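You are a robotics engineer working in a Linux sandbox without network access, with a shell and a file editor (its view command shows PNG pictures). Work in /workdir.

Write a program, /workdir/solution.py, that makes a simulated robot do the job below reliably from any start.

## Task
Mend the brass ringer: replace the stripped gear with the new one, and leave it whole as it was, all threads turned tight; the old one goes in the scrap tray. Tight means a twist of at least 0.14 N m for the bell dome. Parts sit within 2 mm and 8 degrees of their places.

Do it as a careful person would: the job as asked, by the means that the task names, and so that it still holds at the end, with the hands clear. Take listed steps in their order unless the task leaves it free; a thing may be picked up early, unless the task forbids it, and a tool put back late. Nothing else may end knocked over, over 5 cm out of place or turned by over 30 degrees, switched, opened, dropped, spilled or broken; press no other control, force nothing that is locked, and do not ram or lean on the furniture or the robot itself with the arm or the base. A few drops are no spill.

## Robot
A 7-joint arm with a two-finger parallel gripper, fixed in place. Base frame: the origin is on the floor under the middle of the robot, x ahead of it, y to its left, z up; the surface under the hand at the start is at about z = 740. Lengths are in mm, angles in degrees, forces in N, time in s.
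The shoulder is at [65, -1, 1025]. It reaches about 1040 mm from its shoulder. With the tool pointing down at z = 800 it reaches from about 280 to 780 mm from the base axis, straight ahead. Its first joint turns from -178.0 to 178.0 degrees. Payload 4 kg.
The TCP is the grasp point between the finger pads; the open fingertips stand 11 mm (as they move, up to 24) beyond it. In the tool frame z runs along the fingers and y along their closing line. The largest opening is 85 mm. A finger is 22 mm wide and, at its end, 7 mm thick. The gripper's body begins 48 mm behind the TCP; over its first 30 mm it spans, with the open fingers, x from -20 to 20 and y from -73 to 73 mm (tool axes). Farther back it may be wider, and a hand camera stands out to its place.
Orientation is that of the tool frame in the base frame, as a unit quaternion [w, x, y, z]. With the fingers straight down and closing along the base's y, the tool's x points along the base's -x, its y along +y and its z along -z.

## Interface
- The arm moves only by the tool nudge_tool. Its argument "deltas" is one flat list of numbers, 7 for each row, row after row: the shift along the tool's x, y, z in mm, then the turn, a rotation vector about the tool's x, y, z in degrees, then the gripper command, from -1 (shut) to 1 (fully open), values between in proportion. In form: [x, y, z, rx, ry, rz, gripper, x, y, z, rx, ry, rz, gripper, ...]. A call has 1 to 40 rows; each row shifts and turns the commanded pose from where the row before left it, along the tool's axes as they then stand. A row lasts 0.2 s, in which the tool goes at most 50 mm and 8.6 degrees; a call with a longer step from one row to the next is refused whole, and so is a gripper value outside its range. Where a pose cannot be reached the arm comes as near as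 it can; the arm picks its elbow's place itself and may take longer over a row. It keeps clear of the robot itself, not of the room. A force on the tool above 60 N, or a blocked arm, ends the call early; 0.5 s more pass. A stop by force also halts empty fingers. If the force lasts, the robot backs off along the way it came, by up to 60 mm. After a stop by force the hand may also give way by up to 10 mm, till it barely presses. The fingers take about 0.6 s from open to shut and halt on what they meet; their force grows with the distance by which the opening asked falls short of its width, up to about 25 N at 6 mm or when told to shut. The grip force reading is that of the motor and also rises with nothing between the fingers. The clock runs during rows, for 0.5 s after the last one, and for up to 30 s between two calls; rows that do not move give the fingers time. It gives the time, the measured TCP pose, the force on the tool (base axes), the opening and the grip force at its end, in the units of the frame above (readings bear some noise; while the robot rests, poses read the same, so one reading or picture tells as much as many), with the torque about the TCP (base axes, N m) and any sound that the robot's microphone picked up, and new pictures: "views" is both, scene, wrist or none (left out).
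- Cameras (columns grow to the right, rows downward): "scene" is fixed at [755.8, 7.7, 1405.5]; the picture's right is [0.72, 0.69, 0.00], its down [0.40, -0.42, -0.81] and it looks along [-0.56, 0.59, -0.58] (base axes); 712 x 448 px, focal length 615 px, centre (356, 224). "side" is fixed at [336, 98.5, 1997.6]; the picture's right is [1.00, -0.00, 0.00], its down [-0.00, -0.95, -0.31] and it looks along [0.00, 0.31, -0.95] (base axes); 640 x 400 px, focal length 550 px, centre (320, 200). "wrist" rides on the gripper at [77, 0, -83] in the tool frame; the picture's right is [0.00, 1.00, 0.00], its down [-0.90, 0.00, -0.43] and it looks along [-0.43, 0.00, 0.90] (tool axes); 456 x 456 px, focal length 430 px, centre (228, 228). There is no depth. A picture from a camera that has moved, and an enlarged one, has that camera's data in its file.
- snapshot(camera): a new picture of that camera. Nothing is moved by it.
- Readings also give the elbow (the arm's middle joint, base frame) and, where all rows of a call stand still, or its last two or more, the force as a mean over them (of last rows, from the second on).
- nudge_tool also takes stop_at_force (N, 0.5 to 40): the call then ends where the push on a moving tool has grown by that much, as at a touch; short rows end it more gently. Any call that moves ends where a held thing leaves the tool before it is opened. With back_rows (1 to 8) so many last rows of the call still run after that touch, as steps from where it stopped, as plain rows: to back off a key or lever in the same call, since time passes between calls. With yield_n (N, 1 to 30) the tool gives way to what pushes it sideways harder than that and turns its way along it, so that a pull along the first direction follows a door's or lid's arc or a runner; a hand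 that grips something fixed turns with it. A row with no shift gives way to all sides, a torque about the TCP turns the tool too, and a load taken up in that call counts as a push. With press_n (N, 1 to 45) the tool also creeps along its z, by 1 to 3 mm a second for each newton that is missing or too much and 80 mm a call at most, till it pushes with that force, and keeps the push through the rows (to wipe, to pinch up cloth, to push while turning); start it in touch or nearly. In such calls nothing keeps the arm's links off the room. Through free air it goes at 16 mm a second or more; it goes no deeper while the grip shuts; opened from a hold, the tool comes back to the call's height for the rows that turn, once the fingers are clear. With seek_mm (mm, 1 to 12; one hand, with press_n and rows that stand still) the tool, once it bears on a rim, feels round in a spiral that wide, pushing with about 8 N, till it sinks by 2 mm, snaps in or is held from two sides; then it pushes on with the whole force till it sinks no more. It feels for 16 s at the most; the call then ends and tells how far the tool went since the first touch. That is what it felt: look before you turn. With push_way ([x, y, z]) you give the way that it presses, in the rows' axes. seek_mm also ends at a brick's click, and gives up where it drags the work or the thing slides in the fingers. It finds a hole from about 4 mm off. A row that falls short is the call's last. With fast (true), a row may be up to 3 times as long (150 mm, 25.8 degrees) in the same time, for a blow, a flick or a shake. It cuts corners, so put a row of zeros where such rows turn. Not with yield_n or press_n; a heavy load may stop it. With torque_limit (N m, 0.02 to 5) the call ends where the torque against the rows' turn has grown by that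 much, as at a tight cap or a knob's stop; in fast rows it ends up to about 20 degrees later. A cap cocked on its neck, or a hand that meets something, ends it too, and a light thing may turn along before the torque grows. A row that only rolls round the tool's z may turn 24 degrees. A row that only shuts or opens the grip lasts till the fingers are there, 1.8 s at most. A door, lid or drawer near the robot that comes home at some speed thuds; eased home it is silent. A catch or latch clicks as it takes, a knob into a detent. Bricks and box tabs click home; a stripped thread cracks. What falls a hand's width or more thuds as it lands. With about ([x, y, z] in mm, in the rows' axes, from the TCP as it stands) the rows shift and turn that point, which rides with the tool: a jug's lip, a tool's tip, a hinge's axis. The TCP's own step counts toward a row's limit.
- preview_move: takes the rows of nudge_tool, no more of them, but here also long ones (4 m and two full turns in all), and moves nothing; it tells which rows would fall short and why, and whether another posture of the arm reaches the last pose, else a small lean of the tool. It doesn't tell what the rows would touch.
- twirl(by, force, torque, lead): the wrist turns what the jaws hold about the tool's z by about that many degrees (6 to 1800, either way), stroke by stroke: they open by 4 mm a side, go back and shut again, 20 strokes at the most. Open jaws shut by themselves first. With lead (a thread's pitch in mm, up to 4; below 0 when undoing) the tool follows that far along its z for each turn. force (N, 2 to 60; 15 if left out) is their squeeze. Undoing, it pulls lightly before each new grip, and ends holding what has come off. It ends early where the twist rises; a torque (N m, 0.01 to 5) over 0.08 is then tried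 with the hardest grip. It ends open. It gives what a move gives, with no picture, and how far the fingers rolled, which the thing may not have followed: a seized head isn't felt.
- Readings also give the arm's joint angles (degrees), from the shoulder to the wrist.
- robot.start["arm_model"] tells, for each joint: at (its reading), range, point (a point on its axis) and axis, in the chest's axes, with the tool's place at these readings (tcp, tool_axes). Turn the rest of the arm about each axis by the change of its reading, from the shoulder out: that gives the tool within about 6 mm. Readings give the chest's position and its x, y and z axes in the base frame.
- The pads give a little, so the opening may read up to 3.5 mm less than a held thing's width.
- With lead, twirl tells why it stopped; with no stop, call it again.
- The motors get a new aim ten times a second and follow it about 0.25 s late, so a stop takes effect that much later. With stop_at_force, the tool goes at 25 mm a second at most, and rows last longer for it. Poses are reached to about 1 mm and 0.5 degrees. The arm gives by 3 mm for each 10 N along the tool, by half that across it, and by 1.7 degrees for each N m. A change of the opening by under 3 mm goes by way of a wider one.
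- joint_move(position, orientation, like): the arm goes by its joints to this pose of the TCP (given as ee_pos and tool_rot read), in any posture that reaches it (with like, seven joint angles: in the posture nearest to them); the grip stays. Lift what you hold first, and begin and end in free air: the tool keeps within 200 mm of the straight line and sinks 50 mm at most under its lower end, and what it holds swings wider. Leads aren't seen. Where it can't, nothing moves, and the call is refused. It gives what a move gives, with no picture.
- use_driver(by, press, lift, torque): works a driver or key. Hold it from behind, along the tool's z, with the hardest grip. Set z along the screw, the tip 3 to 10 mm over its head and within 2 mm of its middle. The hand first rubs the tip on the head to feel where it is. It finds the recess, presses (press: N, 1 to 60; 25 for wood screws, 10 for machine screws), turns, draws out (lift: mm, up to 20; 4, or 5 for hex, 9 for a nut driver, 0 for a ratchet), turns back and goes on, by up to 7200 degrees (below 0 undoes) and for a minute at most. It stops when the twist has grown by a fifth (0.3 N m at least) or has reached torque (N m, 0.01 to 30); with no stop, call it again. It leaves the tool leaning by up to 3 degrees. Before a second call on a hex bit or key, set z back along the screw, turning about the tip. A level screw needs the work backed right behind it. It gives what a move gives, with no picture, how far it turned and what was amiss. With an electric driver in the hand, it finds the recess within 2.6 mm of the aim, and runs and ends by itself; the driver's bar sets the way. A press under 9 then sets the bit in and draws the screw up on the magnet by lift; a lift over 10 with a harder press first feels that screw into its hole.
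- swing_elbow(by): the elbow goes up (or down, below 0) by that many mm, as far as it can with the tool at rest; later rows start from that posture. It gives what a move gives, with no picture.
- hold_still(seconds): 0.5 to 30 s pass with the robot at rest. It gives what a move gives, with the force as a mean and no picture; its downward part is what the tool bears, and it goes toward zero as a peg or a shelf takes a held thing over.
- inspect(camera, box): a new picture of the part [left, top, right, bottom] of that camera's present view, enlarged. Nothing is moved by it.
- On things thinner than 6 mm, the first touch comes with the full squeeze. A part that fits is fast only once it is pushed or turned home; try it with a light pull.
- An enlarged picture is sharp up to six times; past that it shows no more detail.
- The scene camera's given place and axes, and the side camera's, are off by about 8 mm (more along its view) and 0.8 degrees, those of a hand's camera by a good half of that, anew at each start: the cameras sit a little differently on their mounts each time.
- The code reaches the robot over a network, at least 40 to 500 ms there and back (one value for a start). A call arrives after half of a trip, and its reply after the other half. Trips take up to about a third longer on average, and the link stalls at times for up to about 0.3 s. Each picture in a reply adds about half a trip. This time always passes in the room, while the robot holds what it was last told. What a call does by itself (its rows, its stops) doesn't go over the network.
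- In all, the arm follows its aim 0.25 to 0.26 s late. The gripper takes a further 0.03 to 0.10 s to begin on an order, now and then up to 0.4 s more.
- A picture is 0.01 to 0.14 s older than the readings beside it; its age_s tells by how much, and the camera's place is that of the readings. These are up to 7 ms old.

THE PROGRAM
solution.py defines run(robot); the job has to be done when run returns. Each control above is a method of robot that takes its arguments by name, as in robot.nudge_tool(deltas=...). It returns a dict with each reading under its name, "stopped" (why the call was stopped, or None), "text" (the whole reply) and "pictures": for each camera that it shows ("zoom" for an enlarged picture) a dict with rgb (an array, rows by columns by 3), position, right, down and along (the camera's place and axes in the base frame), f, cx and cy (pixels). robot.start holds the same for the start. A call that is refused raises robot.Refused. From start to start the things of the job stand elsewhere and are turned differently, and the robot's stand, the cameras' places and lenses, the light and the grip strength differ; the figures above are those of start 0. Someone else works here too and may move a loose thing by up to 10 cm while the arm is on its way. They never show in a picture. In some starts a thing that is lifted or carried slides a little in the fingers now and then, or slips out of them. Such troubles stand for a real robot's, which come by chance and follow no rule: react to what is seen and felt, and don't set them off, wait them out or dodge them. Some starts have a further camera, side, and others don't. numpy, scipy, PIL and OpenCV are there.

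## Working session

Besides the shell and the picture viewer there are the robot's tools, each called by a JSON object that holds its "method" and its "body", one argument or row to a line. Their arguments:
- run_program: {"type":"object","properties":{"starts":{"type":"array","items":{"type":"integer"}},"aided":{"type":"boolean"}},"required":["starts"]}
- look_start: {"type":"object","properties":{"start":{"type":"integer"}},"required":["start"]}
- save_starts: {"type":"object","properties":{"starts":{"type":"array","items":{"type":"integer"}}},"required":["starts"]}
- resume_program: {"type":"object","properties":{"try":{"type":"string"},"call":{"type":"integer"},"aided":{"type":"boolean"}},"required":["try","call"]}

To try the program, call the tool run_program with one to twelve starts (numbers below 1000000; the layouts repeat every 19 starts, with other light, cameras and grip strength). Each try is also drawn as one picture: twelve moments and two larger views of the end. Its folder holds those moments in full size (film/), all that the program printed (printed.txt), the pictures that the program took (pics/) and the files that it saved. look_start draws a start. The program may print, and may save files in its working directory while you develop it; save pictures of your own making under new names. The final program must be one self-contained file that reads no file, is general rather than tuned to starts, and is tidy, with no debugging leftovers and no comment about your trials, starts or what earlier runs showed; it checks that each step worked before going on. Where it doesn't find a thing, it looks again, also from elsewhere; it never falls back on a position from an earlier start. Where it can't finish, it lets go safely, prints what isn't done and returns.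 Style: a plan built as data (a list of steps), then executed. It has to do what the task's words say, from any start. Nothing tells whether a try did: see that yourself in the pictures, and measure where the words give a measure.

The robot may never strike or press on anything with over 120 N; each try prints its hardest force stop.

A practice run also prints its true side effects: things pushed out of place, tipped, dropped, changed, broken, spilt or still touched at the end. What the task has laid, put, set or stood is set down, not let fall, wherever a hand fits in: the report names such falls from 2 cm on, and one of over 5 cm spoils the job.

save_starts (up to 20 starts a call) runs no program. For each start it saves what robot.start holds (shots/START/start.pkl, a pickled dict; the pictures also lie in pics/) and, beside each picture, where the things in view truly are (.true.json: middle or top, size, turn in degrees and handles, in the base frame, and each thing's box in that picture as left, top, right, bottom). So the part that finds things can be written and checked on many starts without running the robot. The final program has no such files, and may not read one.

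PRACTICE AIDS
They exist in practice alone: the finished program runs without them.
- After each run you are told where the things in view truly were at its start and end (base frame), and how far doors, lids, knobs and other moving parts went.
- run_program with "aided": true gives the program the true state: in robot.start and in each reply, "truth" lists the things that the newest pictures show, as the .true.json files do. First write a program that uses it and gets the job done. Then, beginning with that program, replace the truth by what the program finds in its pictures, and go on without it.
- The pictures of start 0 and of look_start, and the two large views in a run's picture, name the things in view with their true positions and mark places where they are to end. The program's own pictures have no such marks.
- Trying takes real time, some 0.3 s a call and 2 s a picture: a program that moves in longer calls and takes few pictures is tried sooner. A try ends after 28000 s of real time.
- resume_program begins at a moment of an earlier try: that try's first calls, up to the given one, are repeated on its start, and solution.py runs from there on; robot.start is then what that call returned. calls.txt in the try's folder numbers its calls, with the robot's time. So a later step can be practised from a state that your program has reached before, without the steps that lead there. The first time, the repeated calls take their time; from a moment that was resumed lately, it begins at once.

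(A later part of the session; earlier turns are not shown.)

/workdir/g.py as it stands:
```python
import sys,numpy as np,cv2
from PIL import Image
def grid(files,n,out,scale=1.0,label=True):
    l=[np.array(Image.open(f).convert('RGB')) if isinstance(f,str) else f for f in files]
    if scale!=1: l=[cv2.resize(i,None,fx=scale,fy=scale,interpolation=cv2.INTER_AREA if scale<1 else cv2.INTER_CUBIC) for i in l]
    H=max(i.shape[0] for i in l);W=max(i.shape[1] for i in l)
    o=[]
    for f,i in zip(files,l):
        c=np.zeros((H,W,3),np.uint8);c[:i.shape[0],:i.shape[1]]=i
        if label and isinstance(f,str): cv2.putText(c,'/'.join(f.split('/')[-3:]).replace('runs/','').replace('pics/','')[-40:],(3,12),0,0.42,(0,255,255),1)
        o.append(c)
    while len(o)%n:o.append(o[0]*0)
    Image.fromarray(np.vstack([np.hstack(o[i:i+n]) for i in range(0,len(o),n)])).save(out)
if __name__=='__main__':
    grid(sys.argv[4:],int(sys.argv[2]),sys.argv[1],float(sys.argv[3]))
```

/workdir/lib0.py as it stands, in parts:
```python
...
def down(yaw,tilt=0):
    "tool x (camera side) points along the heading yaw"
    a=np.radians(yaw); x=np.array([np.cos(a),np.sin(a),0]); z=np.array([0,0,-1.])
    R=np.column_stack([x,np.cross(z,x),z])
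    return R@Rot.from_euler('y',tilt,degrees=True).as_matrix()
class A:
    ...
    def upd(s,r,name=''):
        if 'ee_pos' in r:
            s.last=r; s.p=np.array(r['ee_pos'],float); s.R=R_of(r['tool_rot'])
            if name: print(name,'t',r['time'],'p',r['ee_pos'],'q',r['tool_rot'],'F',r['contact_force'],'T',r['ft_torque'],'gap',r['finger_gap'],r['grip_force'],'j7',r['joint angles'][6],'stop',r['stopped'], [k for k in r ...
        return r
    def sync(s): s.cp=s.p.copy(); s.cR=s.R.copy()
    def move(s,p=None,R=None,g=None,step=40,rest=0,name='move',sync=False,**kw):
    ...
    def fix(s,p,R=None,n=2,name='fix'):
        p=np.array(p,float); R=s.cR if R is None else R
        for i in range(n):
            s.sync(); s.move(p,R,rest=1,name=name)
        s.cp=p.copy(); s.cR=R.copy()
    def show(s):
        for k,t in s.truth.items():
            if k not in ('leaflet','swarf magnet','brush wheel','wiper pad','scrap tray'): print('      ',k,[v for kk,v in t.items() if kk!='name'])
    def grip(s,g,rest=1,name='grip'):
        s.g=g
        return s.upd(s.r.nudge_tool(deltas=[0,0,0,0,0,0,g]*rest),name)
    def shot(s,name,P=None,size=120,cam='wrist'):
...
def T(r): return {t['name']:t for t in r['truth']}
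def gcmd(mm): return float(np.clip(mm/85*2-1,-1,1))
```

View /workdir/v/a.png

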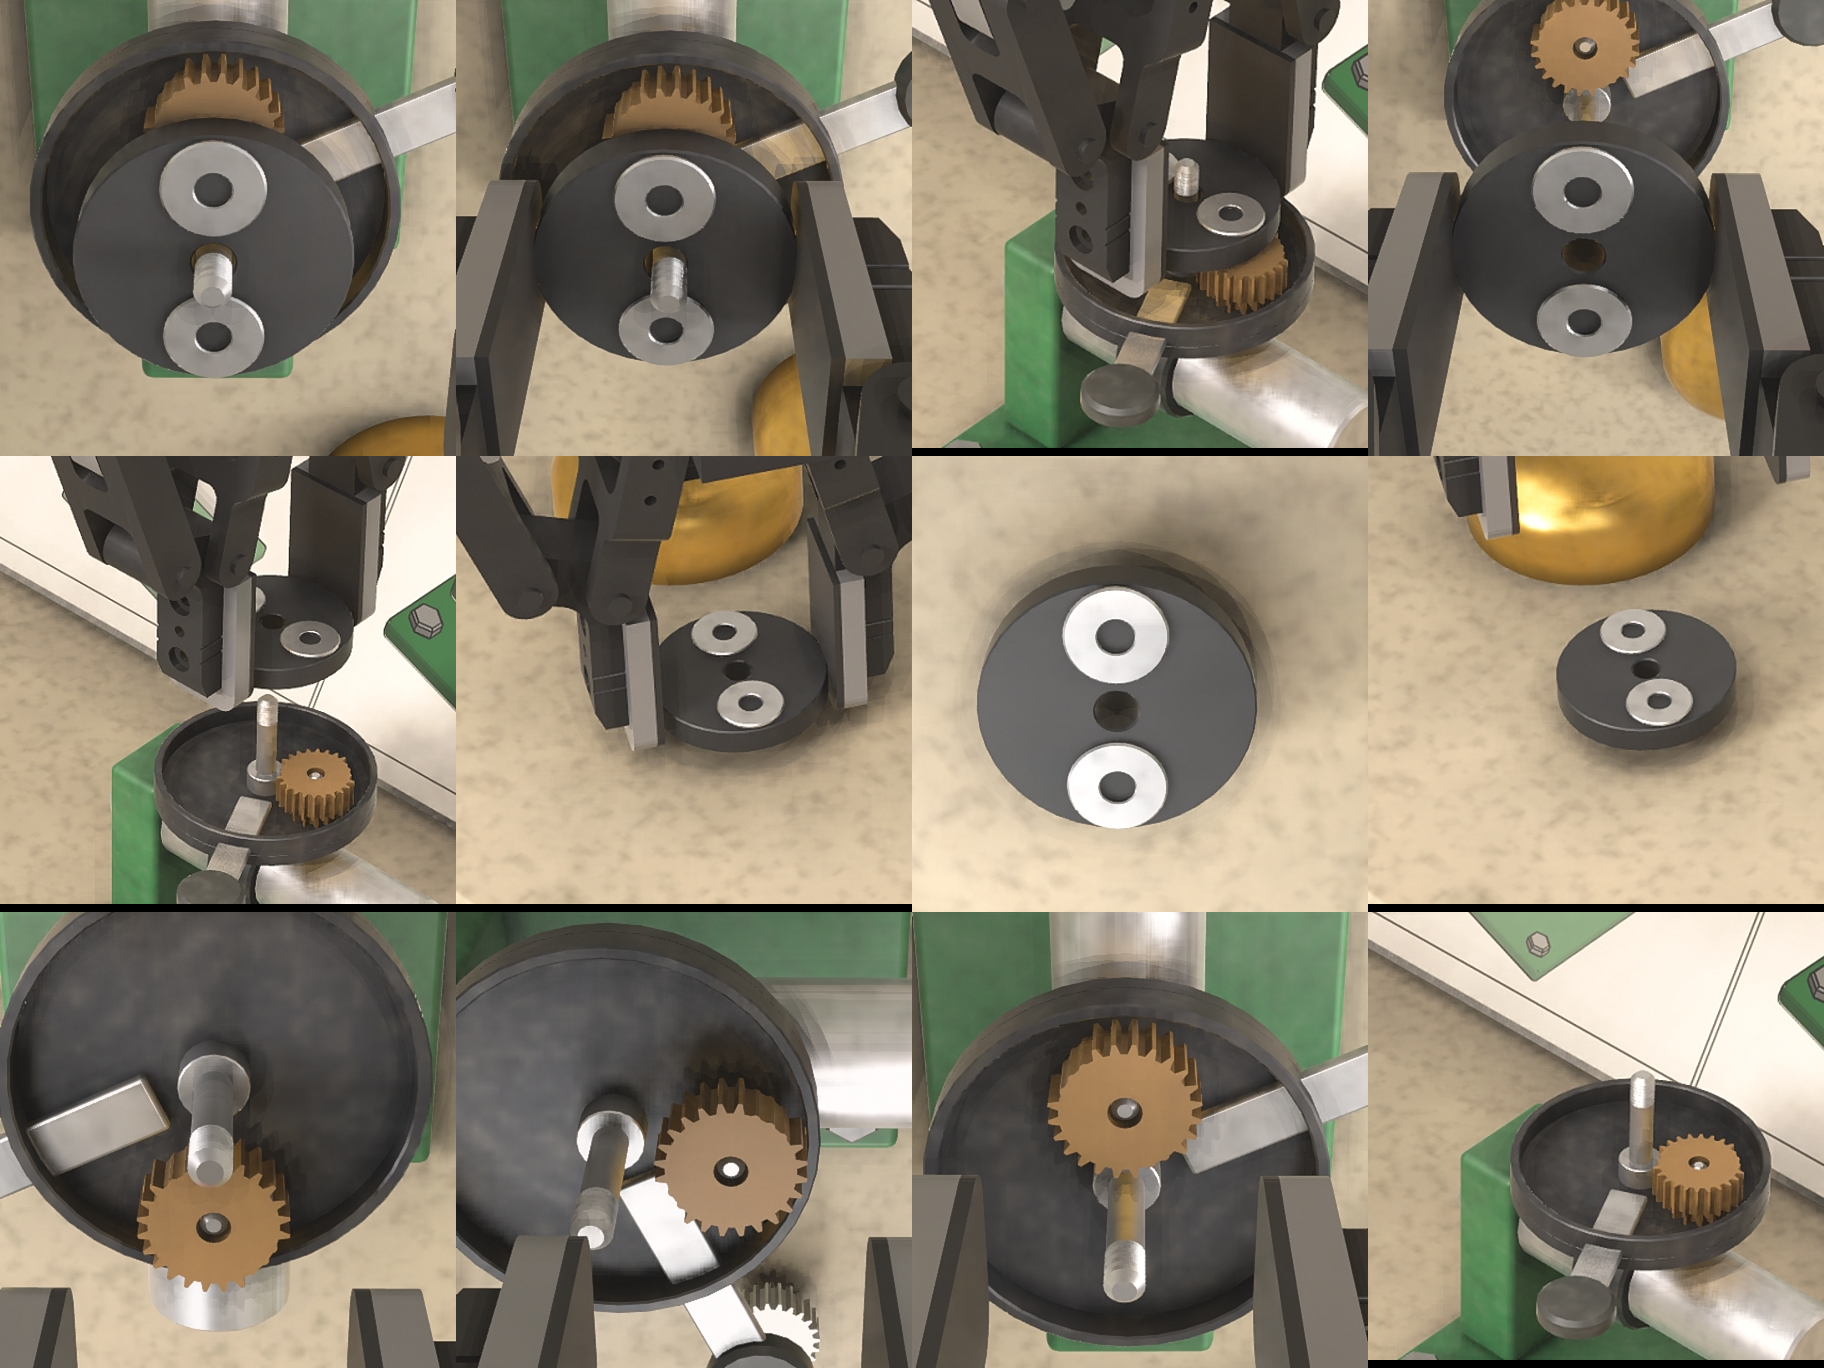

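```bash
cd /workdir && tail -3 runs/007_start0/calls.txt; cat > body.py <<'EOF'
def run(robot):
    a=A(robot,gcmd(28)); D=np.array([280,568,818.])
    a.move([296,568,900],down(90))
    a.move([296,568,860],down(0),rest=3)
    def st(d,rest=0,**kw):
        p0=a.p.copy();R0=a.R.copy();j0=np.array(a.last['joint angles'])
        dd=a.cR.T@np.array(d,float)
        a.upd(robot.nudge_tool(deltas=[float(x) for x in dd]+[0,0,0,a.g]+[0,0,0,0,0,0,a.g]*rest,**kw))
        a.cp=a.cp+d
        print(d,'moved',np.round(a.p-p0,1),'err',np.round(a.p-a.cp,1),np.round(np.degrees(Rot.from_matrix(a.cR.T@a.R).as_rotvec()),2),np.round(np.array(a.last['joint angles'])-j0,1))
    for i in range(6): st([.3,0,0])
    for i in range(6): st([-.3,0,0])
    for i in range(4): st([0,.3,0])
    for i in range(4): st([0,-.3,0])
    for i in range(8): st([0,0,-1])
    for i in range(4): st([0,0,1])
    for i in range(3): st([0,0,0])
    for i in range(3): st([0.01,0,0])
    for i in range(3): st([0,0,-1],stop_at_force=3)
    for i in range(3): st([0,0,-1],rest=4)
EOF
cat lib0.py body.py > solution.py
```

```text
80 250.6 s inspect
81 255.1 s nudge_tool
82 255.2 s inspect
```

{"method": "resume_program", "body": {
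  "try": "007_start0",
  "call": 80,
  "aided": true
}}

```text
start 0: the program ran to its end; ended at 295 s after 46 calls; force stops 0; side effects: none; picture: runs/008_start0/film.png
truly, at the start (base frame, mm): new gear middle [302.0, 490.0, 746.0], turned 43.0 degrees; bell dome middle [280.0, 568.0, 826.0], turned 0.0 degrees; scrap tray top [485.0, 533.0, 744.0], turned 0.0 degrees; leaflet middle [293.0, 744.0, 873.0], turned -1.0 degrees
truly, at the end (base frame, mm): new gear middle [302.0, 490.0, 746.0], turned 43.0 degrees; bell striker middle [219.0, 480.0, 747.0], turned 150.0 degrees; bell dome middle [159.0, 519.0, 752.0], turned 170.0 degrees; stripped gear middle [296.0, 568.0, 812.0], turned 0.0 degrees; scrap tray top [485.0, 533.0, 744.0], turned 0.0 degrees; leaflet middle [293.0, 744.0, 873.0], turned -1.0 degrees; scrap tray middle [485.0, 533.0, 754.0], turned 0.0 degrees; swarf magnet middle [645.0, 503.0, 751.0], turned 0.0 degrees; brush wheel middle [684.0, 588.0, 765.0], turned 0.0 degrees; wiper pad middle [710.0, 493.0, 754.0], turned 0.0 degrees
.1 0.  1.5] [-0.11 -0.11 -0.34] [0.  0.  0.  0.1 0.  0.  0. ]
[0, 0, -1] moved [-0.5  0.4 -0.8] err [-0.4  0.4  1.7] [-0.11 -0.11 -0.23] [ 0.1  0.   0.   0.  -0.1 -0.1  0. ]
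[0, 0, -1] moved [ 0.3 -1.4 -2.2] err [-0.1 -1.   0.5] [-0.23 -0.11 -0.34] [-0.1  0.1  0.   0.3  0.1 -0.2  0.1]
[0, 0, -1] moved [ 0.3  0.  -0.4] err [ 0.2 -1.   1.1] [-0.11 -0.11 -0.34] [ 0.   0.   0.   0.1 -0.1 -0.2  0. ]
[0, 0, -1] moved [-0.7  0.9 -1. ] err [-0.5 -0.1  1.1] [-0.11 -0.11 -0.34] [ 0.1  0.1  0.  -0.1  0.  -0.1 -0.1]
[0, 0, -1] moved [0.1 0.  0.2] err [-0.4 -0.1  2.3] [-0.11 -0.11 -0.34] [0. 0. 0. 0. 0. 0. 0.]
[0, 0, -1] moved [ 0.1  0.2 -1.3] err [-0.3  0.1  2. ] [-0.11 -0.11 -0.34] [ 0.   0.1  0.   0.   0.  -0.1  0. ]
[0, 0, -1] moved [ 0.2 -0.2 -1.3] err [-0.1 -0.1  1.7] [-0.11 -0.11 -0.34] [ 0.   0.1  0.   0.1  0.  -0.1  0. ]
[0, 0, 1] moved [-0.1  0.   1.2] err [-0.2 -0.1  1.9] [-0.11 -0.11 -0.34] [ 0.  -0.1  0.   0.   0.   0.1  0. ]
[0, 0, 1] moved [0.1 0.3 1.1] err [-0.1  0.2  2. ] [-0.11 -0.11 -0.34] [ 0.  -0.1  0.  -0.1  0.   0.1  0. ]
[0, 0, 1] moved [-0.9 -0.6  1.4] err [-1.  -0.4  2.4] [-0.11 -0.11 -0.34] [ 0.  -0.2  0.   0.2  0.1  0.   0. ]
[0, 0, 1] moved [-0.1 -0.2  0.7] err [-1.1 -0.6  2.1] [-0.11 -0.11 -0.34] [ 0.   0.   0.  -0.1  0.   0.2  0. ]
[0, 0, 0] moved [0.  0.  0.1] err [-1.1 -0.6  2.2] [-0.11 -0.11 -0.34] [0. 0. 0. 0. 0. 0. 0.]
[0, 0, 0] moved [0. 0. 0.] err [-1.1 -0.6  2.2] [-0.11 -0.11 -0.34] [0. 0. 0. 0. 0. 0. 0.]
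[0, 0, 0] moved [0. 0. 0.] err [-1.1 -0.6  2.2] [-0.11 -0.11 -0.34] [0. 0. 0. 0. 0. 0. 0.]
[0.01, 0, 0] moved [0. 0. 0.] err [-1.1 -0.6  2.2] [-0.11 -0.11 -0.34] [0. 0. 0. 0. 0. 0. 0.]
[0.01, 0, 0] moved [0. 0. 0.] err [-1.1 -0.6  2.2] [-0.11 -0.11 -0.34] [0. 0. 0. 0. 0. 0. 0.]
[0.01, 0, 0] moved [0. 0. 0.] err [-1.1 -0.6  2.2] [-0.11 -0.11 -0.34] [0. 0. 0. 0. 0. 0. 0.]
[0, 0, -1] moved [ 0.3  0.3 -1.1] err [-0.8 -0.3  2.1] [-0.11 -0.11 -0.34] [ 0.   0.1  0.   0.  -0.1 -0.1  0. ]
[0, 0, -1] moved [-0.1 -0.1 -1.4] err [-0.9 -0.4  1.7] [-0.11 -0.11 -0.34] [ 0.   0.   0.   0.1  0.  -0.2  0. ]
[0, 0, -1] moved [-0.9  0.7 -1. ] err [-1.8  0.3  1.7] [-0.11 -0.11 -0.34] [ 0.1  0.2  0.   0.   0.  -0.1 -0.1]
[0, 0, -1] moved [ 0.3  0.  -1.1] err [-1.5  0.3  1.6] [-0.11 -0.11 -0.34] [ 0.   0.  -0.1  0.   0.  -0.1  0. ]
[0, 0, -1] moved [-0.1  0.4 -1.2] err [-1.6  0.7  1.4] [-0.11 -0.11 -0.34] [ 0.   0.1  0.   0.   0.  -0.1  0. ]
[0, 0, -1] moved [ 0.7 -0.6 -0.8] err [-0.9  0.1  1.6] [-0.11 -0.11 -0.34] [-0.1  0.   0.   0.2  0.  -0.2  0.1]
```

```bash
cd /workdir && cat runs/008_start0/printed.txt | cut -c1-200 | head -20
```

```text
move t 253.6 p [296.6, 567.9, 901.6] q [0.001, 0.706, 0.708, 0.0] F [-0.6, 0.2, -0.1] T [0.0, -0.01, 0.0] gap 28.0 0.0 j7 15.2 stop None [] 
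    err [ 0.6 -0.1  1.6] [-0.08 -0.08 -0.16]
move t 257.2 p [295.4, 567.8, 860.9] q [0.001, 1.0, 0.002, -0.001] F [0.4, 0.6, 0.2] T [0.04, 0.03, -0.01] gap 28.0 0.0 j7 -65.0 stop None [] [0.14, -0.19, 0.23]
    err [-0.6 -0.2  0.9] [-0.11 -0.11 -0.23]
[0.3, 0, 0] moved [0.1 0.  1.4] err [-0.8 -0.2  2.3] [-0.11 -0.11 -0.34] [ 0.  -0.1  0.  -0.1  0.1  0.1  0. ]
[0.3, 0, 0] moved [ 0.8 -0.3 -1.1] err [-0.3 -0.5  1.2] [-0.11 -0.11 -0.34] [-0.1  0.1  0.   0.1  0.  -0.1  0.1]
[0.3, 0, 0] moved [0.1 0.1 0.2] err [-0.5 -0.4  1.4] [-0.11 -0.11 -0.34] [0. 0. 0. 0. 0. 0. 0.]
[0.3, 0, 0] moved [ 0.6  0.7 -0.1] err [-0.2  0.3  1.3] [-0.11 -0.11 -0.34] [-0.1  0.1  0.  -0.3  0.   0.1  0. ]
[0.3, 0, 0] moved [-0.1 -0.2 -0.3] err [-0.6  0.1  1. ] [-0.11 -0.11 -0.34] [0.1 0.  0.  0.  0.  0.  0. ]
[0.3, 0, 0] moved [0.  0.1 0.1] err [-0.9  0.2  1.1] [-0.11 -0.11 -0.34] [0. 0. 0. 0. 0. 0. 0.]
[-0.3, 0, 0] moved [0. 0. 0.] err [-0.6  0.2  1.1] [-0.11 -0.11 -0.34] [0. 0. 0. 0. 0. 0. 0.]
[-0.3, 0, 0] moved [0. 0. 0.] err [-0.3  0.2  1.1] [-0.11 -0.11 -0.34] [0. 0. 0. 0. 0. 0. 0.]
[-0.3, 0, 0] moved [0. 0. 0.] err [-0.   0.2  1.1] [-0.11 -0.11 -0.34] [0. 0. 0. 0. 0. 0. 0.]
[-0.3, 0, 0] moved [0. 0. 0.] err [0.3 0.2 1.1] [-0.11 -0.11 -0.34] [0. 0. 0. 0. 0. 0. 0.]
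[-0.3, 0, 0] moved [0. 0. 0.] err [0.6 0.2 1.1] [-0.11 -0.11 -0.34] [0. 0. 0. 0. 0. 0. 0.]
[-0.3, 0, 0] moved [0. 0. 0.] err [0.9 0.2 1.1] [-0.11 -0.11 -0.34] [0. 0. 0. 0. 0. 0. 0.]
[0, 0.3, 0] moved [-0.4  0.6  0.6] err [0.5 0.5 1.7] [-0.11 -0.11 -0.23] [ 0.   0.   0.  -0.1 -0.1  0.1 -0.1]
[0, 0.3, 0] moved [ 0.  -0.1 -0.3] err [0.5 0.1 1.4] [-0.11 -0.11 -0.34] [0. 0. 0. 0. 0. 0. 0.]
[0, 0.3, 0] moved [0.  0.  0.1] err [ 0.5 -0.2  1.5] [-0.11 -0.11 -0.34] [0. 0. 0. 0. 0. 0. 0.]
[0, 0.3, 0] moved [0. 0. 0.] err [ 0.5 -0.5  1.5] [-0.11 -0.11 -0.34] [0. 0. 0. 0. 0. 0. 0.]
```

```bash
cd /workdir && python3 - <<'EOF'
s=open('lib0.py').read()
s=s.replace("""if k not in ('leaflet','swarf magnet','brush wheel','wiper pad','scrap tray')""","""if k in (only or ('new gear','stripped gear','bell dome','bell striker'))""").replace("def show(s):","def show(s,*only):")
s=s.replace("""'stop',r['stopped'],""","""'stop',(r['stopped'] or '')[:150],""")
open('lib0.py','w').write(s)
EOF
cat > body.py <<'EOF'
def run(robot):
    a=A(robot,gcmd(28)); G=np.array([296,568,812.])
    R=down(0)
    a.move([296,568,837],R,stop_at_force=4)
    a.fix([296,568,837],R,1)
    a.grip(-1,3)
    a.shot('h1',G,120);a.shot('h1s',G,60,'scene'); a.show('stripped gear')
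    a.move(a.cp+[0,0,35],step=4,stop_at_force=6)
    a.shot('h2',G+[0,0,35],120);a.shot('h2s',G+[0,0,15],60,'scene'); a.show('stripped gear')
    a.move([485,533,870],down(90))
    a.move([485,533,785],down(90))
    a.move([485,533,760],down(90),step=2,stop_at_force=3)
    a.grip(gcmd(28),2)
    a.move([485,533,860],down(90))
    a.shot('h3',[485,533,750],120); a.show('stripped gear')
    a.move([296,568,870],down(0))
    a.shot('h4',G,100)
    a.move([302,490,860],down(-90))
    a.move([302,490,790],down(-90))
    a.shot('h5',[302,490,750],100)
    a.move([302,490,770.5],down(-90),stop_at_force=3)
    a.grip(-1,3)
    a.shot('h6',[302,490,750],120); a.show('new gear')
    a.move([302,490,870],down(-90))
    a.move([296,568,870],down(0))
    a.move([296,568,854],down(0))
    a.shot('h7',G+[0,0,15],120);a.shot('h7s',G+[0,0,15],60,'scene'); a.show('new gear')
EOF
cat lib0.py body.py > solution.py; grep -n nudge runs/008_start0/calls.txt | sed -n '30,36p'
```

```text
57:57 223.5 s nudge_tool
58:58 224.5 s nudge_tool
59:59 225.9 s nudge_tool
62:62 228.6 s nudge_tool
65:65 232.2 s nudge_tool
66:66 234.4 s nudge_tool
67:67 235.6 s nudge_tool
```

{"method": "resume_program", "body": {
  "try": "007_start0",
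  "call": 80,
  "aided": true
}}

```text
start 0: the program ran to its end; ended at 284 s after 31 calls; force stops 0; side effects: rb gear is still touched; picture: runs/009_start0/film.png
truly, at the start (base frame, mm): new gear middle [302.0, 490.0, 746.0], turned 43.0 degrees; bell dome middle [280.0, 568.0, 826.0], turned 0.0 degrees; scrap tray top [485.0, 533.0, 744.0], turned 0.0 degrees; leaflet middle [293.0, 744.0, 873.0], turned -1.0 degrees
truly, at the end (base frame, mm): new gear middle [295.0, 567.0, 829.0], turned 146.0 degrees; bell striker middle [219.0, 480.0, 747.0], turned 150.0 degrees; bell dome middle [159.0, 519.0, 752.0], turned 170.0 degrees; stripped gear middle [485.0, 534.0, 750.0], turned 90.0 degrees; scrap tray top [485.0, 533.0, 744.0], turned 0.0 degrees; leaflet middle [293.0, 744.0, 873.0], turned -1.0 degrees; scrap tray middle [485.0, 533.0, 754.0], turned 0.0 degrees; swarf magnet middle [645.0, 503.0, 751.0], turned 0.0 degrees; brush wheel middle [684.0, 588.0, 765.0], turned 0.0 degrees; wiper pad middle [710.0, 493.0, 754.0], turned 0.0 degrees
 0.0, -0.01] gap 16.5 25.5 j7 33.5 stop  [] 
    err [ 1.4 -0.3 -1.8] [ 0.24  0.08 -0.16]
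move t 265.1 p [485.2, 533.3, 775.7] q [-0.002, 0.706, 0.708, -0.001] F [-0.4, -0.8, 0.3] T [0.01, -0.01, 0.03] gap 16.5 24.6 j7 33.4 stop stopped in row 7: the force on the tool changed by as much as was asked; the commanded pose now lies on the row's line, as far along as the tool got ['stopped in row 7'] 
    err [ 0.2  0.3 15.7] [ 0.24  0.08 -0.16]
grip t 266.4 p [485.2, 533.3, 775.7] q [-0.002, 0.706, 0.708, -0.001] F [0.3, -0.6, -1.0] T [-0.01, 0.01, 0.04] gap 27.6 0.1 j7 33.4 stop  [] [-0.18, -0.13, 0.46]
move t 267.6 p [486.2, 532.0, 861.9] q [-0.002, 0.706, 0.708, 0.0] F [0.6, -0.3, -0.9] T [-0.03, 0.03, 0.03] gap 27.6 0.1 j7 34.4 stop  [] 
    err [ 1.2 -1.   1.9] [ 0.16  0.16 -0.16]
       stripped gear [[485.0, 534.0, 750.0], [17.0, 16.0, 12.0], 90.0, 0, [744.0, 756.0]]
move t 271.1 p [296.9, 568.1, 869.1] q [0.0, 1.0, -0.003, -0.002] F [-0.5, 0.1, 0.3] T [0.03, -0.01, 0.01] gap 27.6 0.0 j7 -65.2 stop  [] 
    err [ 0.9  0.1 -0.9] [ 0.   -0.23  0.34]
move t 274.3 p [302.1, 489.6, 860.5] q [0.003, -0.705, 0.709, 0.002] F [0.0, 0.0, 0.2] T [0.04, -0.03, -0.01] gap 27.6 0.0 j7 -138.1 stop  [] 
    err [ 0.1 -0.4  0.5] [ 0.08 -0.41  0.32]
move t 275.3 p [303.2, 490.2, 791.0] q [0.0, -0.705, 0.709, 0.001] F [0.5, 0.6, 0.6] T [0.0, 0.03, -0.03] gap 27.6 0.0 j7 -136.1 stop  [] 
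    err [1.2 0.2 1. ] [-0.08 -0.08  0.32]
move t 276.9 p [304.0, 488.9, 771.1] q [0.0, -0.705, 0.709, 0.001] F [0.0, -0.3, 0.5] T [-0.01, -0.01, 0.01] gap 27.6 0.1 j7 -135.3 stop  [] 
    err [ 2.  -1.1  0.6] [-0.08 -0.08  0.32]
grip t 278.3 p [303.9, 489.0, 771.2] q [0.0, -0.705, 0.709, 0.001] F [0.7, 0.1, 0.6] T [-0.03, -0.01, 0.0] gap 17.2 25.3 j7 -135.3 stop  [] [0.03, 0.08, 0.11]
       new gear [[304.0, 490.0, 746.0], [17.0, 16.0, 12.0], 43.0, 1, [740.0, 752.0]]
move t 279.9 p [305.6, 490.1, 869.5] q [0.0, -0.706, 0.708, 0.001] F [-0.5, -0.9, 0.0] T [-0.03, 0.02, 0.02] gap 16.5 24.6 j7 -138.2 stop  [] 
    err [ 3.6  0.1 -0.5] [-0.08 -0.08  0.16]
move t 282.9 p [296.1, 567.7, 870.0] q [0.0, 1.0, -0.003, 0.0] F [0.2, 0.3, -1.4] T [0.03, 0.01, 0.02] gap 16.5 24.9 j7 -65.6 stop  [] 
    err [ 0.1 -0.3  0. ] [0.   0.   0.34]
move t 283.7 p [295.6, 567.6, 854.8] q [-0.001, 1.0, -0.003, 0.0] F [-0.3, 0.5, 0.6] T [-0.02, 0.02, 0.0] gap 16.5 24.5 j7 -65.6 stop  [] 
    err [-0.4 -0.4  0.8] [0.11 0.   0.34]
       new gear [[295.0, 567.0, 829.0], [17.0, 16.0, 12.0], 146.0, 0, [823.0, 835.0]]
```

```bash
cd /workdir && cat > sq.py <<'EOF'
import sys
from g import *
out,n,sc=sys.argv[1],int(sys.argv[2]),float(sys.argv[3])
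l=[]
for f in sys.argv[4:]:
    i=np.array(Image.open(f).convert('RGB'))
    if i.shape[1]>500: c=i.shape[1]//2; i=i[:,c-228:c+228]
    i=np.ascontiguousarray(i); cv2.putText(i,f.split('/')[1][:12]+' '+f.split('/')[-1],(3,16),0,0.6,(0,255,255),1)
    l.append(i)
grid(l,n,out,sc)
EOF
python3 sq.py v/a.png 5 0.8 runs/009_start0/x_h*.png; head -16 runs/009_start0/printed.txt | cut -c1-220; tail -5 runs/009_start0/calls.txt
```

```text
move t 252.5 p [295.1, 568.8, 837.4] q [0.001, 1.0, 0.002, 0.001] F [-0.6, -0.8, 0.5] T [-0.03, -0.03, 0.02] gap 28.2 0.1 j7 -65.1 stop  [] 
    err [-0.9  0.8  0.4] [-0.11  0.11 -0.23]
fix t 253.5 p [295.6, 567.9, 837.9] q [-0.002, 1.0, -0.002, -0.001] F [0.1, -0.1, -0.6] T [0.02, -0.05, 0.03] gap 28.2 0.1 j7 -65.2 stop  [] 
    err [-0.4 -0.1  0.9] [ 0.23 -0.11  0.23]
grip t 254.9 p [295.6, 567.9, 837.9] q [-0.002, 1.0, -0.002, -0.001] F [-0.5, 0.9, 0.9] T [0.01, 0.01, 0.0] gap 16.5 24.5 j7 -65.2 stop  [] [0.22, -0.04, 0.04]
       stripped gear [[296.0, 568.0, 812.0], [17.0, 16.0, 12.0], 0.0, 0, [806.0, 818.0]]
move t 258.1 p [297.0, 567.2, 872.3] q [-0.002, 1.0, -0.002, -0.001] F [0.2, -0.2, 0.8] T [0.01, 0.03, 0.01] gap 16.5 24.4 j7 -65.2 stop  [] 
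    err [ 1.  -0.8  0.3] [ 0.23 -0.11  0.23]
       stripped gear [[297.0, 567.0, 846.0], [17.0, 16.0, 12.0], 0.0, 0, [840.0, 852.0]]
move t 261.8 p [483.9, 532.1, 869.0] q [-0.003, 0.709, 0.705, -0.001] F [0.1, -0.3, -0.5] T [0.01, 0.0, 0.01] gap 16.5 24.8 j7 33.8 stop  [] 
    err [-1.1 -0.9 -1. ] [0.32 0.16 0.32]
move t 263.2 p [486.4, 532.7, 783.2] q [-0.002, 0.706, 0.708, -0.001] F [-0.1, 0.4, -0.8] T [0.02, 0.0, -0.01] gap 16.5 25.5 j7 33.5 stop  [] 
    err [ 1.4 -0.3 -1.8] [ 0.24  0.08 -0.16]
move t 265.1 p [485.2, 533.3, 775.7] q [-0.002, 0.706, 0.708, -0.001] F [-0.4, -0.8, 0.3] T [0.01, -0.01, 0.03] gap 16.5 24.6 j7 33.4 stop stopped in row 7: the force on the tool changed by as much as was asked; the comm
    err [ 0.2  0.3 15.7] [ 0.24  0.08 -0.16]
grip t 266.4 p [485.2, 533.3, 775.7] q [-0.002, 0.706, 0.708, -0.001] F [0.3, -0.6, -1.0] T [-0.01, 0.01, 0.04] gap 27.6 0.1 j7 33.4 stop  [] [-0.18, -0.13, 0.46]
107 282.9 s nudge_tool
108 283.7 s nudge_tool
109 283.8 s inspect
110 284.1 s snapshot
111 284.2 s inspect
```

View /workdir/v/a.png

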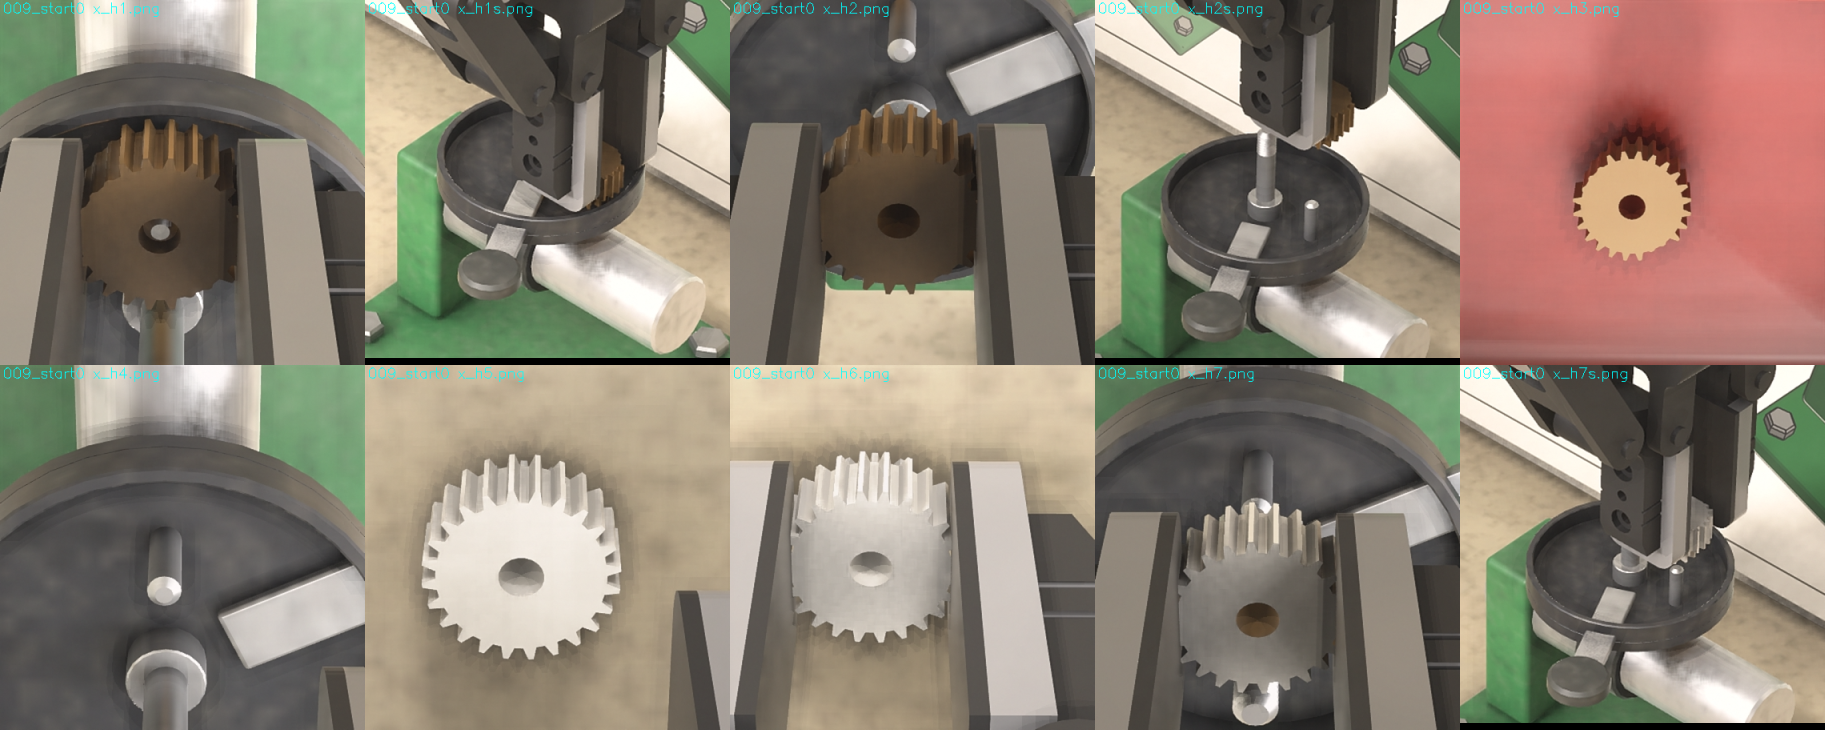

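```bash
cd /workdir && cat > body.py <<'EOF'
def run(robot):
    a=A(robot,-1); G=np.array([296,568,812.])
    R=down(0); a.cp=np.array([296,568,854.]); a.cR=R
    import io,contextlib
    for k,(dx,dy) in enumerate([(0,0),(.7,0),(-.7,0),(0,.7),(0,-.7),(1.4,0),(-1.4,0),(0,1.4),(0,-1.4),(2.1,0),(-2.1,0),(0,2.1),(0,-2.1)]):
        P=np.array([296.9+dx,568+dy,851])
        with contextlib.redirect_stdout(io.StringIO()):
            a.move(P,R)
            for i in range(4):
                e=a.p-P
                if np.hypot(*e[:2])<.4: break
                a.move(a.cp-e*.7,R)
            p0=a.p.copy()
            r=a.move(a.cp+[0,0,-17],R,step=1,stop_at_force=8)
            p1=a.p.copy()
            a.shot(f'i{k:02d}',G+[0,0,5],120)
        t=a.truth['new gear']
        print((dx,dy),'pre',np.round(p0-[296.9,568,0],1),'end',np.round(p1-[296.9,568,0],1),r['contact_force'],(r['stopped'] or '')[:18],t['centre'],t['tilt'],t['yaw'],r['finger_gap'])
        with contextlib.redirect_stdout(io.StringIO()):
            a.move([a.cp[0],a.cp[1],853],R,step=2)
EOF
cat lib0.py body.py > solution.py
```

```text
(no output)
```

{"method": "resume_program", "body": {
  "try": "009_start0",
  "call": 111,
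  "aided": true
}}

```text
start 0: the program ran to its end; ended at 392 s after 84 calls; force stops 0; side effects: rb gear is still touched; picture: runs/010_start0/film.png
truly, at the start (base frame, mm): new gear middle [302.0, 490.0, 746.0], turned 43.0 degrees; bell dome middle [280.0, 568.0, 826.0], turned 0.0 degrees; scrap tray top [485.0, 533.0, 744.0], turned 0.0 degrees; leaflet middle [293.0, 744.0, 873.0], turned -1.0 degrees
truly, at the end (base frame, mm): new gear middle [297.0, 565.0, 828.0], turned 134.0 degrees; bell striker middle [219.0, 480.0, 747.0], turned 150.0 degrees; bell dome middle [159.0, 519.0, 752.0], turned 170.0 degrees; stripped gear middle [485.0, 534.0, 750.0], turned 90.0 degrees; scrap tray top [485.0, 533.0, 744.0], turned 0.0 degrees; leaflet middle [293.0, 744.0, 873.0], turned -1.0 degrees; scrap tray middle [485.0, 533.0, 754.0], turned 0.0 degrees; swarf magnet middle [645.0, 503.0, 751.0], turned 0.0 degrees; brush wheel middle [684.0, 588.0, 765.0], turned 0.0 degrees; wiper pad middle [710.0, 493.0, 754.0], turned 0.0 degrees
(0, 0) pre [-3.000e-01  0.000e+00  8.506e+02] end [-4.000e-01  5.000e-01  8.373e+02] [-2.2, -3.4, 5.7]  [296.0, 568.0, 812.0] 1 133.0 17.0
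(0.7, 0) pre [ 3.000e-01 -8.000e-01  8.512e+02] end [  0.    0.  837.1] [-1.3, -2.4, 3.7]  [296.0, 568.0, 812.0] 1 133.0 17.0
(-0.7, 0) pre [-2.100e+00 -2.000e-01  8.513e+02] end [-1.100e+00 -1.000e-01  8.371e+02] [2.3, -1.4, 5.5]  [295.0, 568.0, 812.0] 0 133.0 17.0
(0, 0.7) pre [2.000e-01 4.000e-01 8.509e+02] end [3.000e-01 1.000e+00 8.479e+02] [-0.5, -0.1, 1.1] stopped in row 10: [297.0, 569.0, 823.0] 1 133.0 17.0
(0, -0.7) pre [ 2.00e-01 -9.00e-01  8.51e+02] end [-4.000e-01 -6.000e-01  8.368e+02] [-2.3, 1.5, 6.7]  [296.0, 567.0, 812.0] 0 134.0 17.0
(1.4, 0) pre [ 1.500e+00 -3.000e-01  8.502e+02] end [ 1.100e+00 -2.000e-01  8.481e+02] [-0.9, -0.2, 1.3] stopped in row 10: [297.0, 568.0, 823.0] 1 134.0 17.0
(-1.4, 0) pre [-1.400e+00 -1.000e-01  8.507e+02] end [-1.00e+00 -1.00e-01  8.37e+02] [2.5, -0.8, 5.5]  [295.0, 568.0, 812.0] 1 134.0 17.0
(0, 1.4) pre [-1.000e-01  8.000e-01  8.516e+02] end [-2.000e-01  6.000e-01  8.474e+02] [-0.6, 0.0, 0.1] stopped in row 10: [296.0, 569.0, 822.0] 1 134.0 17.0
(0, -1.4) pre [-5.000e-01 -1.000e-01  8.518e+02] end [-1.000e-01 -5.000e-01  8.372e+02] [-2.5, 1.4, 3.9]  [296.0, 568.0, 812.0] 1 134.0 17.0
(2.1, 0) pre [2.400e+00 1.000e-01 8.516e+02] end [3.000e+00 6.000e-01 8.484e+02] [-0.4, 0.5, 1.6] stopped in row 10: [299.0, 569.0, 823.0] 1 134.0 17.0
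(-2.1, 0) pre [-1.90e+00  2.00e-01  8.51e+02] end [-1.100e+00 -3.000e-01  8.371e+02] [2.1, -0.1, 5.1]  [295.0, 568.0, 812.0] 0 134.0 17.0
(0, 2.1) pre [-2.000e-01  2.000e+00  8.503e+02] end [-1.000e-01  2.900e+00  8.485e+02] [0.2, 0.2, 0.9] stopped in row 10: [296.0, 571.0, 823.0] 1 134.0 17.0
(0, -2.1) pre [  1.2  -1.7 851.3] end [  1.   -1.7 848.6] [0.1, -0.3, 0.4] stopped in row 10: [298.0, 566.0, 824.0] 1 134.0 17.0
```

```bash
cd /workdir && cat > body.py <<'EOF'
def run(robot):
    np.set_printoptions(suppress=True)
    a=A(robot,-1); G=np.array([296,568,812.])
    R=down(0); a.cp=np.array([296,568,854.]); a.cR=R
    import io,contextlib
    for k,(dx,dy) in enumerate([(1.5,0),(0,2),(-2.8,0),(1.5,-1.5),(-.4,-.2)]):
        P=np.array([296.9+dx,568+dy,851])
        with contextlib.redirect_stdout(io.StringIO()):
            a.move(P,R,sync=True)
            for i in range(4):
                e=a.p-P
                if np.hypot(*e[:2])<.4: break
                a.move(a.cp-e*.7,R)
            p0=a.p.copy()
            r=a.move(a.cp+[0,0,-17],R,step=1,stop_at_force=5)
            p1=a.p.copy()
        print((dx,dy),'pre',np.round(p0-[296.9,568,0],1),'end',np.round(p1-[296.9,568,0],1),r['contact_force'],(r['stopped'] or '')[:18])
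        if p1[2]>841:
            t0=r['time']
            r=a.upd(robot.nudge_tool(deltas=[0,0,0,0,0,0,-1]*2,press_n=8,seek_mm=3)); a.sync()
            print('   seek',r['time']-t0,np.round(a.p-[296.9,568,0],1),r['contact_force'],r['text'].split('\n')[12:])
        a.shot(f'i{k:02d}',G+[0,0,5],120); a.show('new gear')
        if k<4:
          with contextlib.redirect_stdout(io.StringIO()):
            a.move([a.cp[0],a.cp[1],853],R,step=2)
    a.grip(gcmd(28),2)
    a.move([296.5,568,880],R)
    a.shot('i10',G+[0,0,5],120); a.show('new gear')
    a.move([219.5,480,880],down(90))
    a.move([219.5,480,880],down(150),g=gcmd(54))
    a.move([219.5,480,790],down(150))
    a.move([219.5,480,768],down(150),stop_at_force=4)
    a.grip(-1,3)
    a.move([219.5,480,880],down(150))
    a.move([280,568,880],down(90))
    a.move([280,568,868],down(0))
    a.shot('i11',[280,568,845],220); a.show('bell striker')
EOF
cat lib0.py body.py > solution.py
```

```text
(no output)
```

{"method": "resume_program", "body": {
  "try": "009_start0",
  "call": 111,
  "aided": true
}}

```text
start 0: the program ran to its end; ended at 365 s after 48 calls; force stops 0; side effects: none; picture: runs/011_start0/film.png
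truly, at the start (base frame, mm): new gear middle [302.0, 490.0, 746.0], turned 43.0 degrees; bell dome middle [280.0, 568.0, 826.0], turned 0.0 degrees; scrap tray top [485.0, 533.0, 744.0], turned 0.0 degrees; leaflet middle [293.0, 744.0, 873.0], turned -1.0 degrees
truly, at the end (base frame, mm): new gear middle [295.0, 568.0, 812.0], turned 142.0 degrees; bell striker middle [275.0, 447.0, 747.0], turned 150.0 degrees; bell dome middle [159.0, 519.0, 752.0], turned 170.0 degrees; stripped gear middle [485.0, 534.0, 750.0], turned 90.0 degrees; scrap tray top [485.0, 533.0, 744.0], turned 0.0 degrees; leaflet middle [293.0, 744.0, 873.0], turned -1.0 degrees; scrap tray middle [485.0, 533.0, 754.0], turned 0.0 degrees; swarf magnet middle [645.0, 503.0, 751.0], turned 0.0 degrees; brush wheel middle [684.0, 588.0, 765.0], turned 0.0 degrees
99999989 [  5.5  -8.1 841.2] [-0.1, 0.8, 2.0] ['chest position: [-0.1, -0.0, 1024.8]', 'chest axes: [[1.0, 0.0, 0.0], [0.0, 1.0, 0.0], [0.0, 0.0, 1.0]]', 'stopped in row 2: it sank and bears again, or is held from two sides; the commanded pose is now the measured one']
       new gear [[301.0, 560.0, 817.0], [17.0, 16.0, 12.0], 141.0, 9, [810.0, 825.0]]
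(-0.4, -0.2) pre [ -1.5  -0.5 850. ] end [  0.4  -0.1 838.5] [1.1, 0.9, 1.0] stopped in row 17:
       new gear [[296.0, 568.0, 815.0], [17.0, 16.0, 12.0], 140.0, 9, [807.0, 822.0]]
grip t 347.4 p [296.8, 566.8, 838.5] q [-0.002, 1.0, -0.003, 0.0] F [-0.1, 0.2, -0.2] T [-0.02, -0.02, -0.02] gap 27.7 0.0 j7 -65.5 stop  [] [0.18, 0.33, 0.12]
move t 348.4 p [295.8, 567.2, 879.4] q [0.001, 1.0, 0.0, -0.003] F [-0.2, 0.3, -1.0] T [0.0, 0.0, 0.01] gap 27.7 0.2 j7 -65.3 stop  [] 
    err [-0.7 -0.8 -0.6] [-0.11 -0.34  0.  ]
       new gear [[295.0, 568.0, 812.0], [17.0, 16.0, 12.0], 142.0, 0, [806.0, 818.0]]
move t 351.6 p [218.3, 481.5, 878.7] q [0.001, 0.707, 0.707, -0.001] F [0.2, 0.6, -0.1] T [0.01, 0.02, 0.02] gap 27.7 0.1 j7 6.6 stop  [] 
    err [-1.2  1.5 -1.3] [-0.   -0.16 -0.  ]
move t 353.8 p [218.9, 479.9, 879.8] q [-0.001, 0.259, 0.966, -0.002] F [-0.4, 0.0, -0.3] T [-0.01, -0.01, 0.01] gap 53.3 0.1 j7 57.3 stop  [] 
    err [-0.6 -0.1 -0.2] [0.25 0.05 0.02]
move t 355.0 p [218.0, 479.5, 788.5] q [0.0, 0.258, 0.966, -0.002] F [1.0, 0.0, -0.4] T [0.0, -0.01, 0.03] gap 53.3 0.1 j7 53.2 stop  [] 
    err [-1.5 -0.5 -1.5] [ 0.22 -0.06 -0.09]
move t 356.5 p [217.1, 478.2, 765.6] q [0.0, 0.258, 0.966, -0.002] F [-0.3, 0.4, -0.1] T [0.05, 0.03, 0.0] gap 53.3 0.1 j7 52.1 stop  [] 
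    err [-2.4 -1.8 -2.4] [ 0.22 -0.06 -0.09]
grip t 358.3 p [217.4, 478.2, 766.0] q [0.0, 0.258, 0.966, -0.002] F [0.2, 0.4, 0.2] T [0.02, -0.05, -0.01] gap 0.2 18.9 j7 52.1 stop  [] [0.04, 0.2, 0.07]
move t 359.7 p [218.7, 477.3, 881.0] q [0.0, 0.258, 0.966, -0.001] F [0.7, -0.9, 0.9] T [0.03, 0.03, 0.0] gap 0.2 18.2 j7 57.3 stop  [] 
    err [-0.8 -2.7  1. ] [ 0.11 -0.03 -0.09]
move t 361.9 p [279.1, 568.1, 879.9] q [0.0, 0.707, 0.707, -0.004] F [-0.7, -0.2, 0.1] T [-0.01, -0.04, -0.04] gap 0.2 18.3 j7 12.1 stop  [] 
    err [-0.9  0.1 -0.1] [ 0.32 -0.32 -0.  ]
move t 364.9 p [278.9, 567.4, 867.4] q [0.001, 1.0, 0.0, -0.003] F [-0.7, -0.1, 0.5] T [-0.01, 0.0, -0.02] gap 0.2 18.5 j7 -67.5 stop  [] 
    err [-1.1 -0.6 -0.6] [-0.11 -0.34  0.  ]
       bell striker [[275.0, 447.0, 747.0], [38.0, 38.0, 14.0], 150.0, 0, [740.0, 755.0]]
```

```bash
cd /workdir && head -18 runs/011_start0/printed.txt | cut -c1-420; tail -2 runs/011_start0/calls.txt
```

```text
(1.5, 0) pre [  1.5  -0.2 851.2] end [  1.4   0.1 848.3] [0.6, 0.8, 1.2] stopped in row 7: 
   seek 5.5 [  0.   -0.6 837.4] [0.7, 0.4, 0.5] ['chest position: [-0.1, -0.0, 1024.8]', 'chest axes: [[1.0, 0.0, 0.0], [0.0, 1.0, 0.0], [0.0, 0.0, 1.0]]', 'stopped in row 2: it sank and bears again, or is held from two sides; the commanded pose is now the measured one']
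       new gear [[296.0, 568.0, 812.0], [17.0, 16.0, 12.0], 135.0, 6, [805.0, 820.0]]
(0, 2) pre [ -0.3   1.9 851.9] end [  0.2   2.1 848. ] [0.0, 0.2, 0.0] stopped in row 8: 
   seek 5.7999999999999545 [ -0.4   0.4 837.3] [0.2, -1.0, 1.7] ['chest position: [-0.1, -0.0, 1024.8]', 'chest axes: [[1.0, 0.0, 0.0], [0.0, 1.0, 0.0], [0.0, 0.0, 1.0]]', 'stopped in row 2: it sank and bears again, or is held from two sides; the commanded pose is now the measured one']
       new gear [[296.0, 568.0, 812.0], [17.0, 16.0, 12.0], 135.0, 6, [805.0, 819.0]]
(-2.8, 0) pre [ -3.1   1.  852. ] end [ -2.    0.9 848.4] [-0.1, -0.5, 1.1] stopped in row 8: 
   seek 5.599999999999966 [ -3.6   5.5 842.9] [-1.1, 0.2, 1.4] ['chest position: [-0.1, -0.0, 1024.8]', 'chest axes: [[1.0, 0.0, 0.0], [0.0, 1.0, 0.0], [0.0, 0.0, 1.0]]', 'stopped in row 2: it sank and bears again, or is held from two sides; the commanded pose is now the measured one']
       new gear [[292.0, 573.0, 818.0], [17.0, 16.0, 12.0], 137.0, 1, [812.0, 824.0]]
(1.5, -1.5) pre [  2.1  -0.8 851.1] end [  1.7  -0.8 848.1] [-0.3, 0.3, -0.7] stopped in row 7: 
   seek 9.699999999999989 [  5.5  -8.1 841.2] [-0.1, 0.8, 2.0] ['chest position: [-0.1, -0.0, 1024.8]', 'chest axes: [[1.0, 0.0, 0.0], [0.0, 1.0, 0.0], [0.0, 0.0, 1.0]]', 'stopped in row 2: it sank and bears again, or is held from two sides; the commanded pose is now the measured one']
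       new gear [[301.0, 560.0, 817.0], [17.0, 16.0, 12.0], 141.0, 9, [810.0, 825.0]]
(-0.4, -0.2) pre [ -1.5  -0.5 850. ] end [  0.4  -0.1 838.5] [1.1, 0.9, 1.0] stopped in row 17:
       new gear [[296.0, 568.0, 815.0], [17.0, 16.0, 12.0], 140.0, 9, [807.0, 822.0]]
grip t 347.4 p [296.8, 566.8, 838.5] q [-0.002, 1.0, -0.003, 0.0] F [-0.1, 0.2, -0.2] T [-0.02, -0.02, -0.02] gap 27.7 0.0 j7 -65.5 stop  [] [0.18, 0.33, 0.12]
move t 348.4 p [295.8, 567.2, 879.4] q [0.001, 1.0, 0.0, -0.003] F [-0.2, 0.3, -1.0] T [0.0, 0.0, 0.01] gap 27.7 0.2 j7 -65.3 stop  [] 
    err [-0.7 -0.8 -0.6] [-0.11 -0.34  0.  ]
       new gear [[295.0, 568.0, 812.0], [17.0, 16.0, 12.0], 142.0, 0, [806.0, 818.0]]
158 364.9 s nudge_tool
159 365.0 s inspect
```

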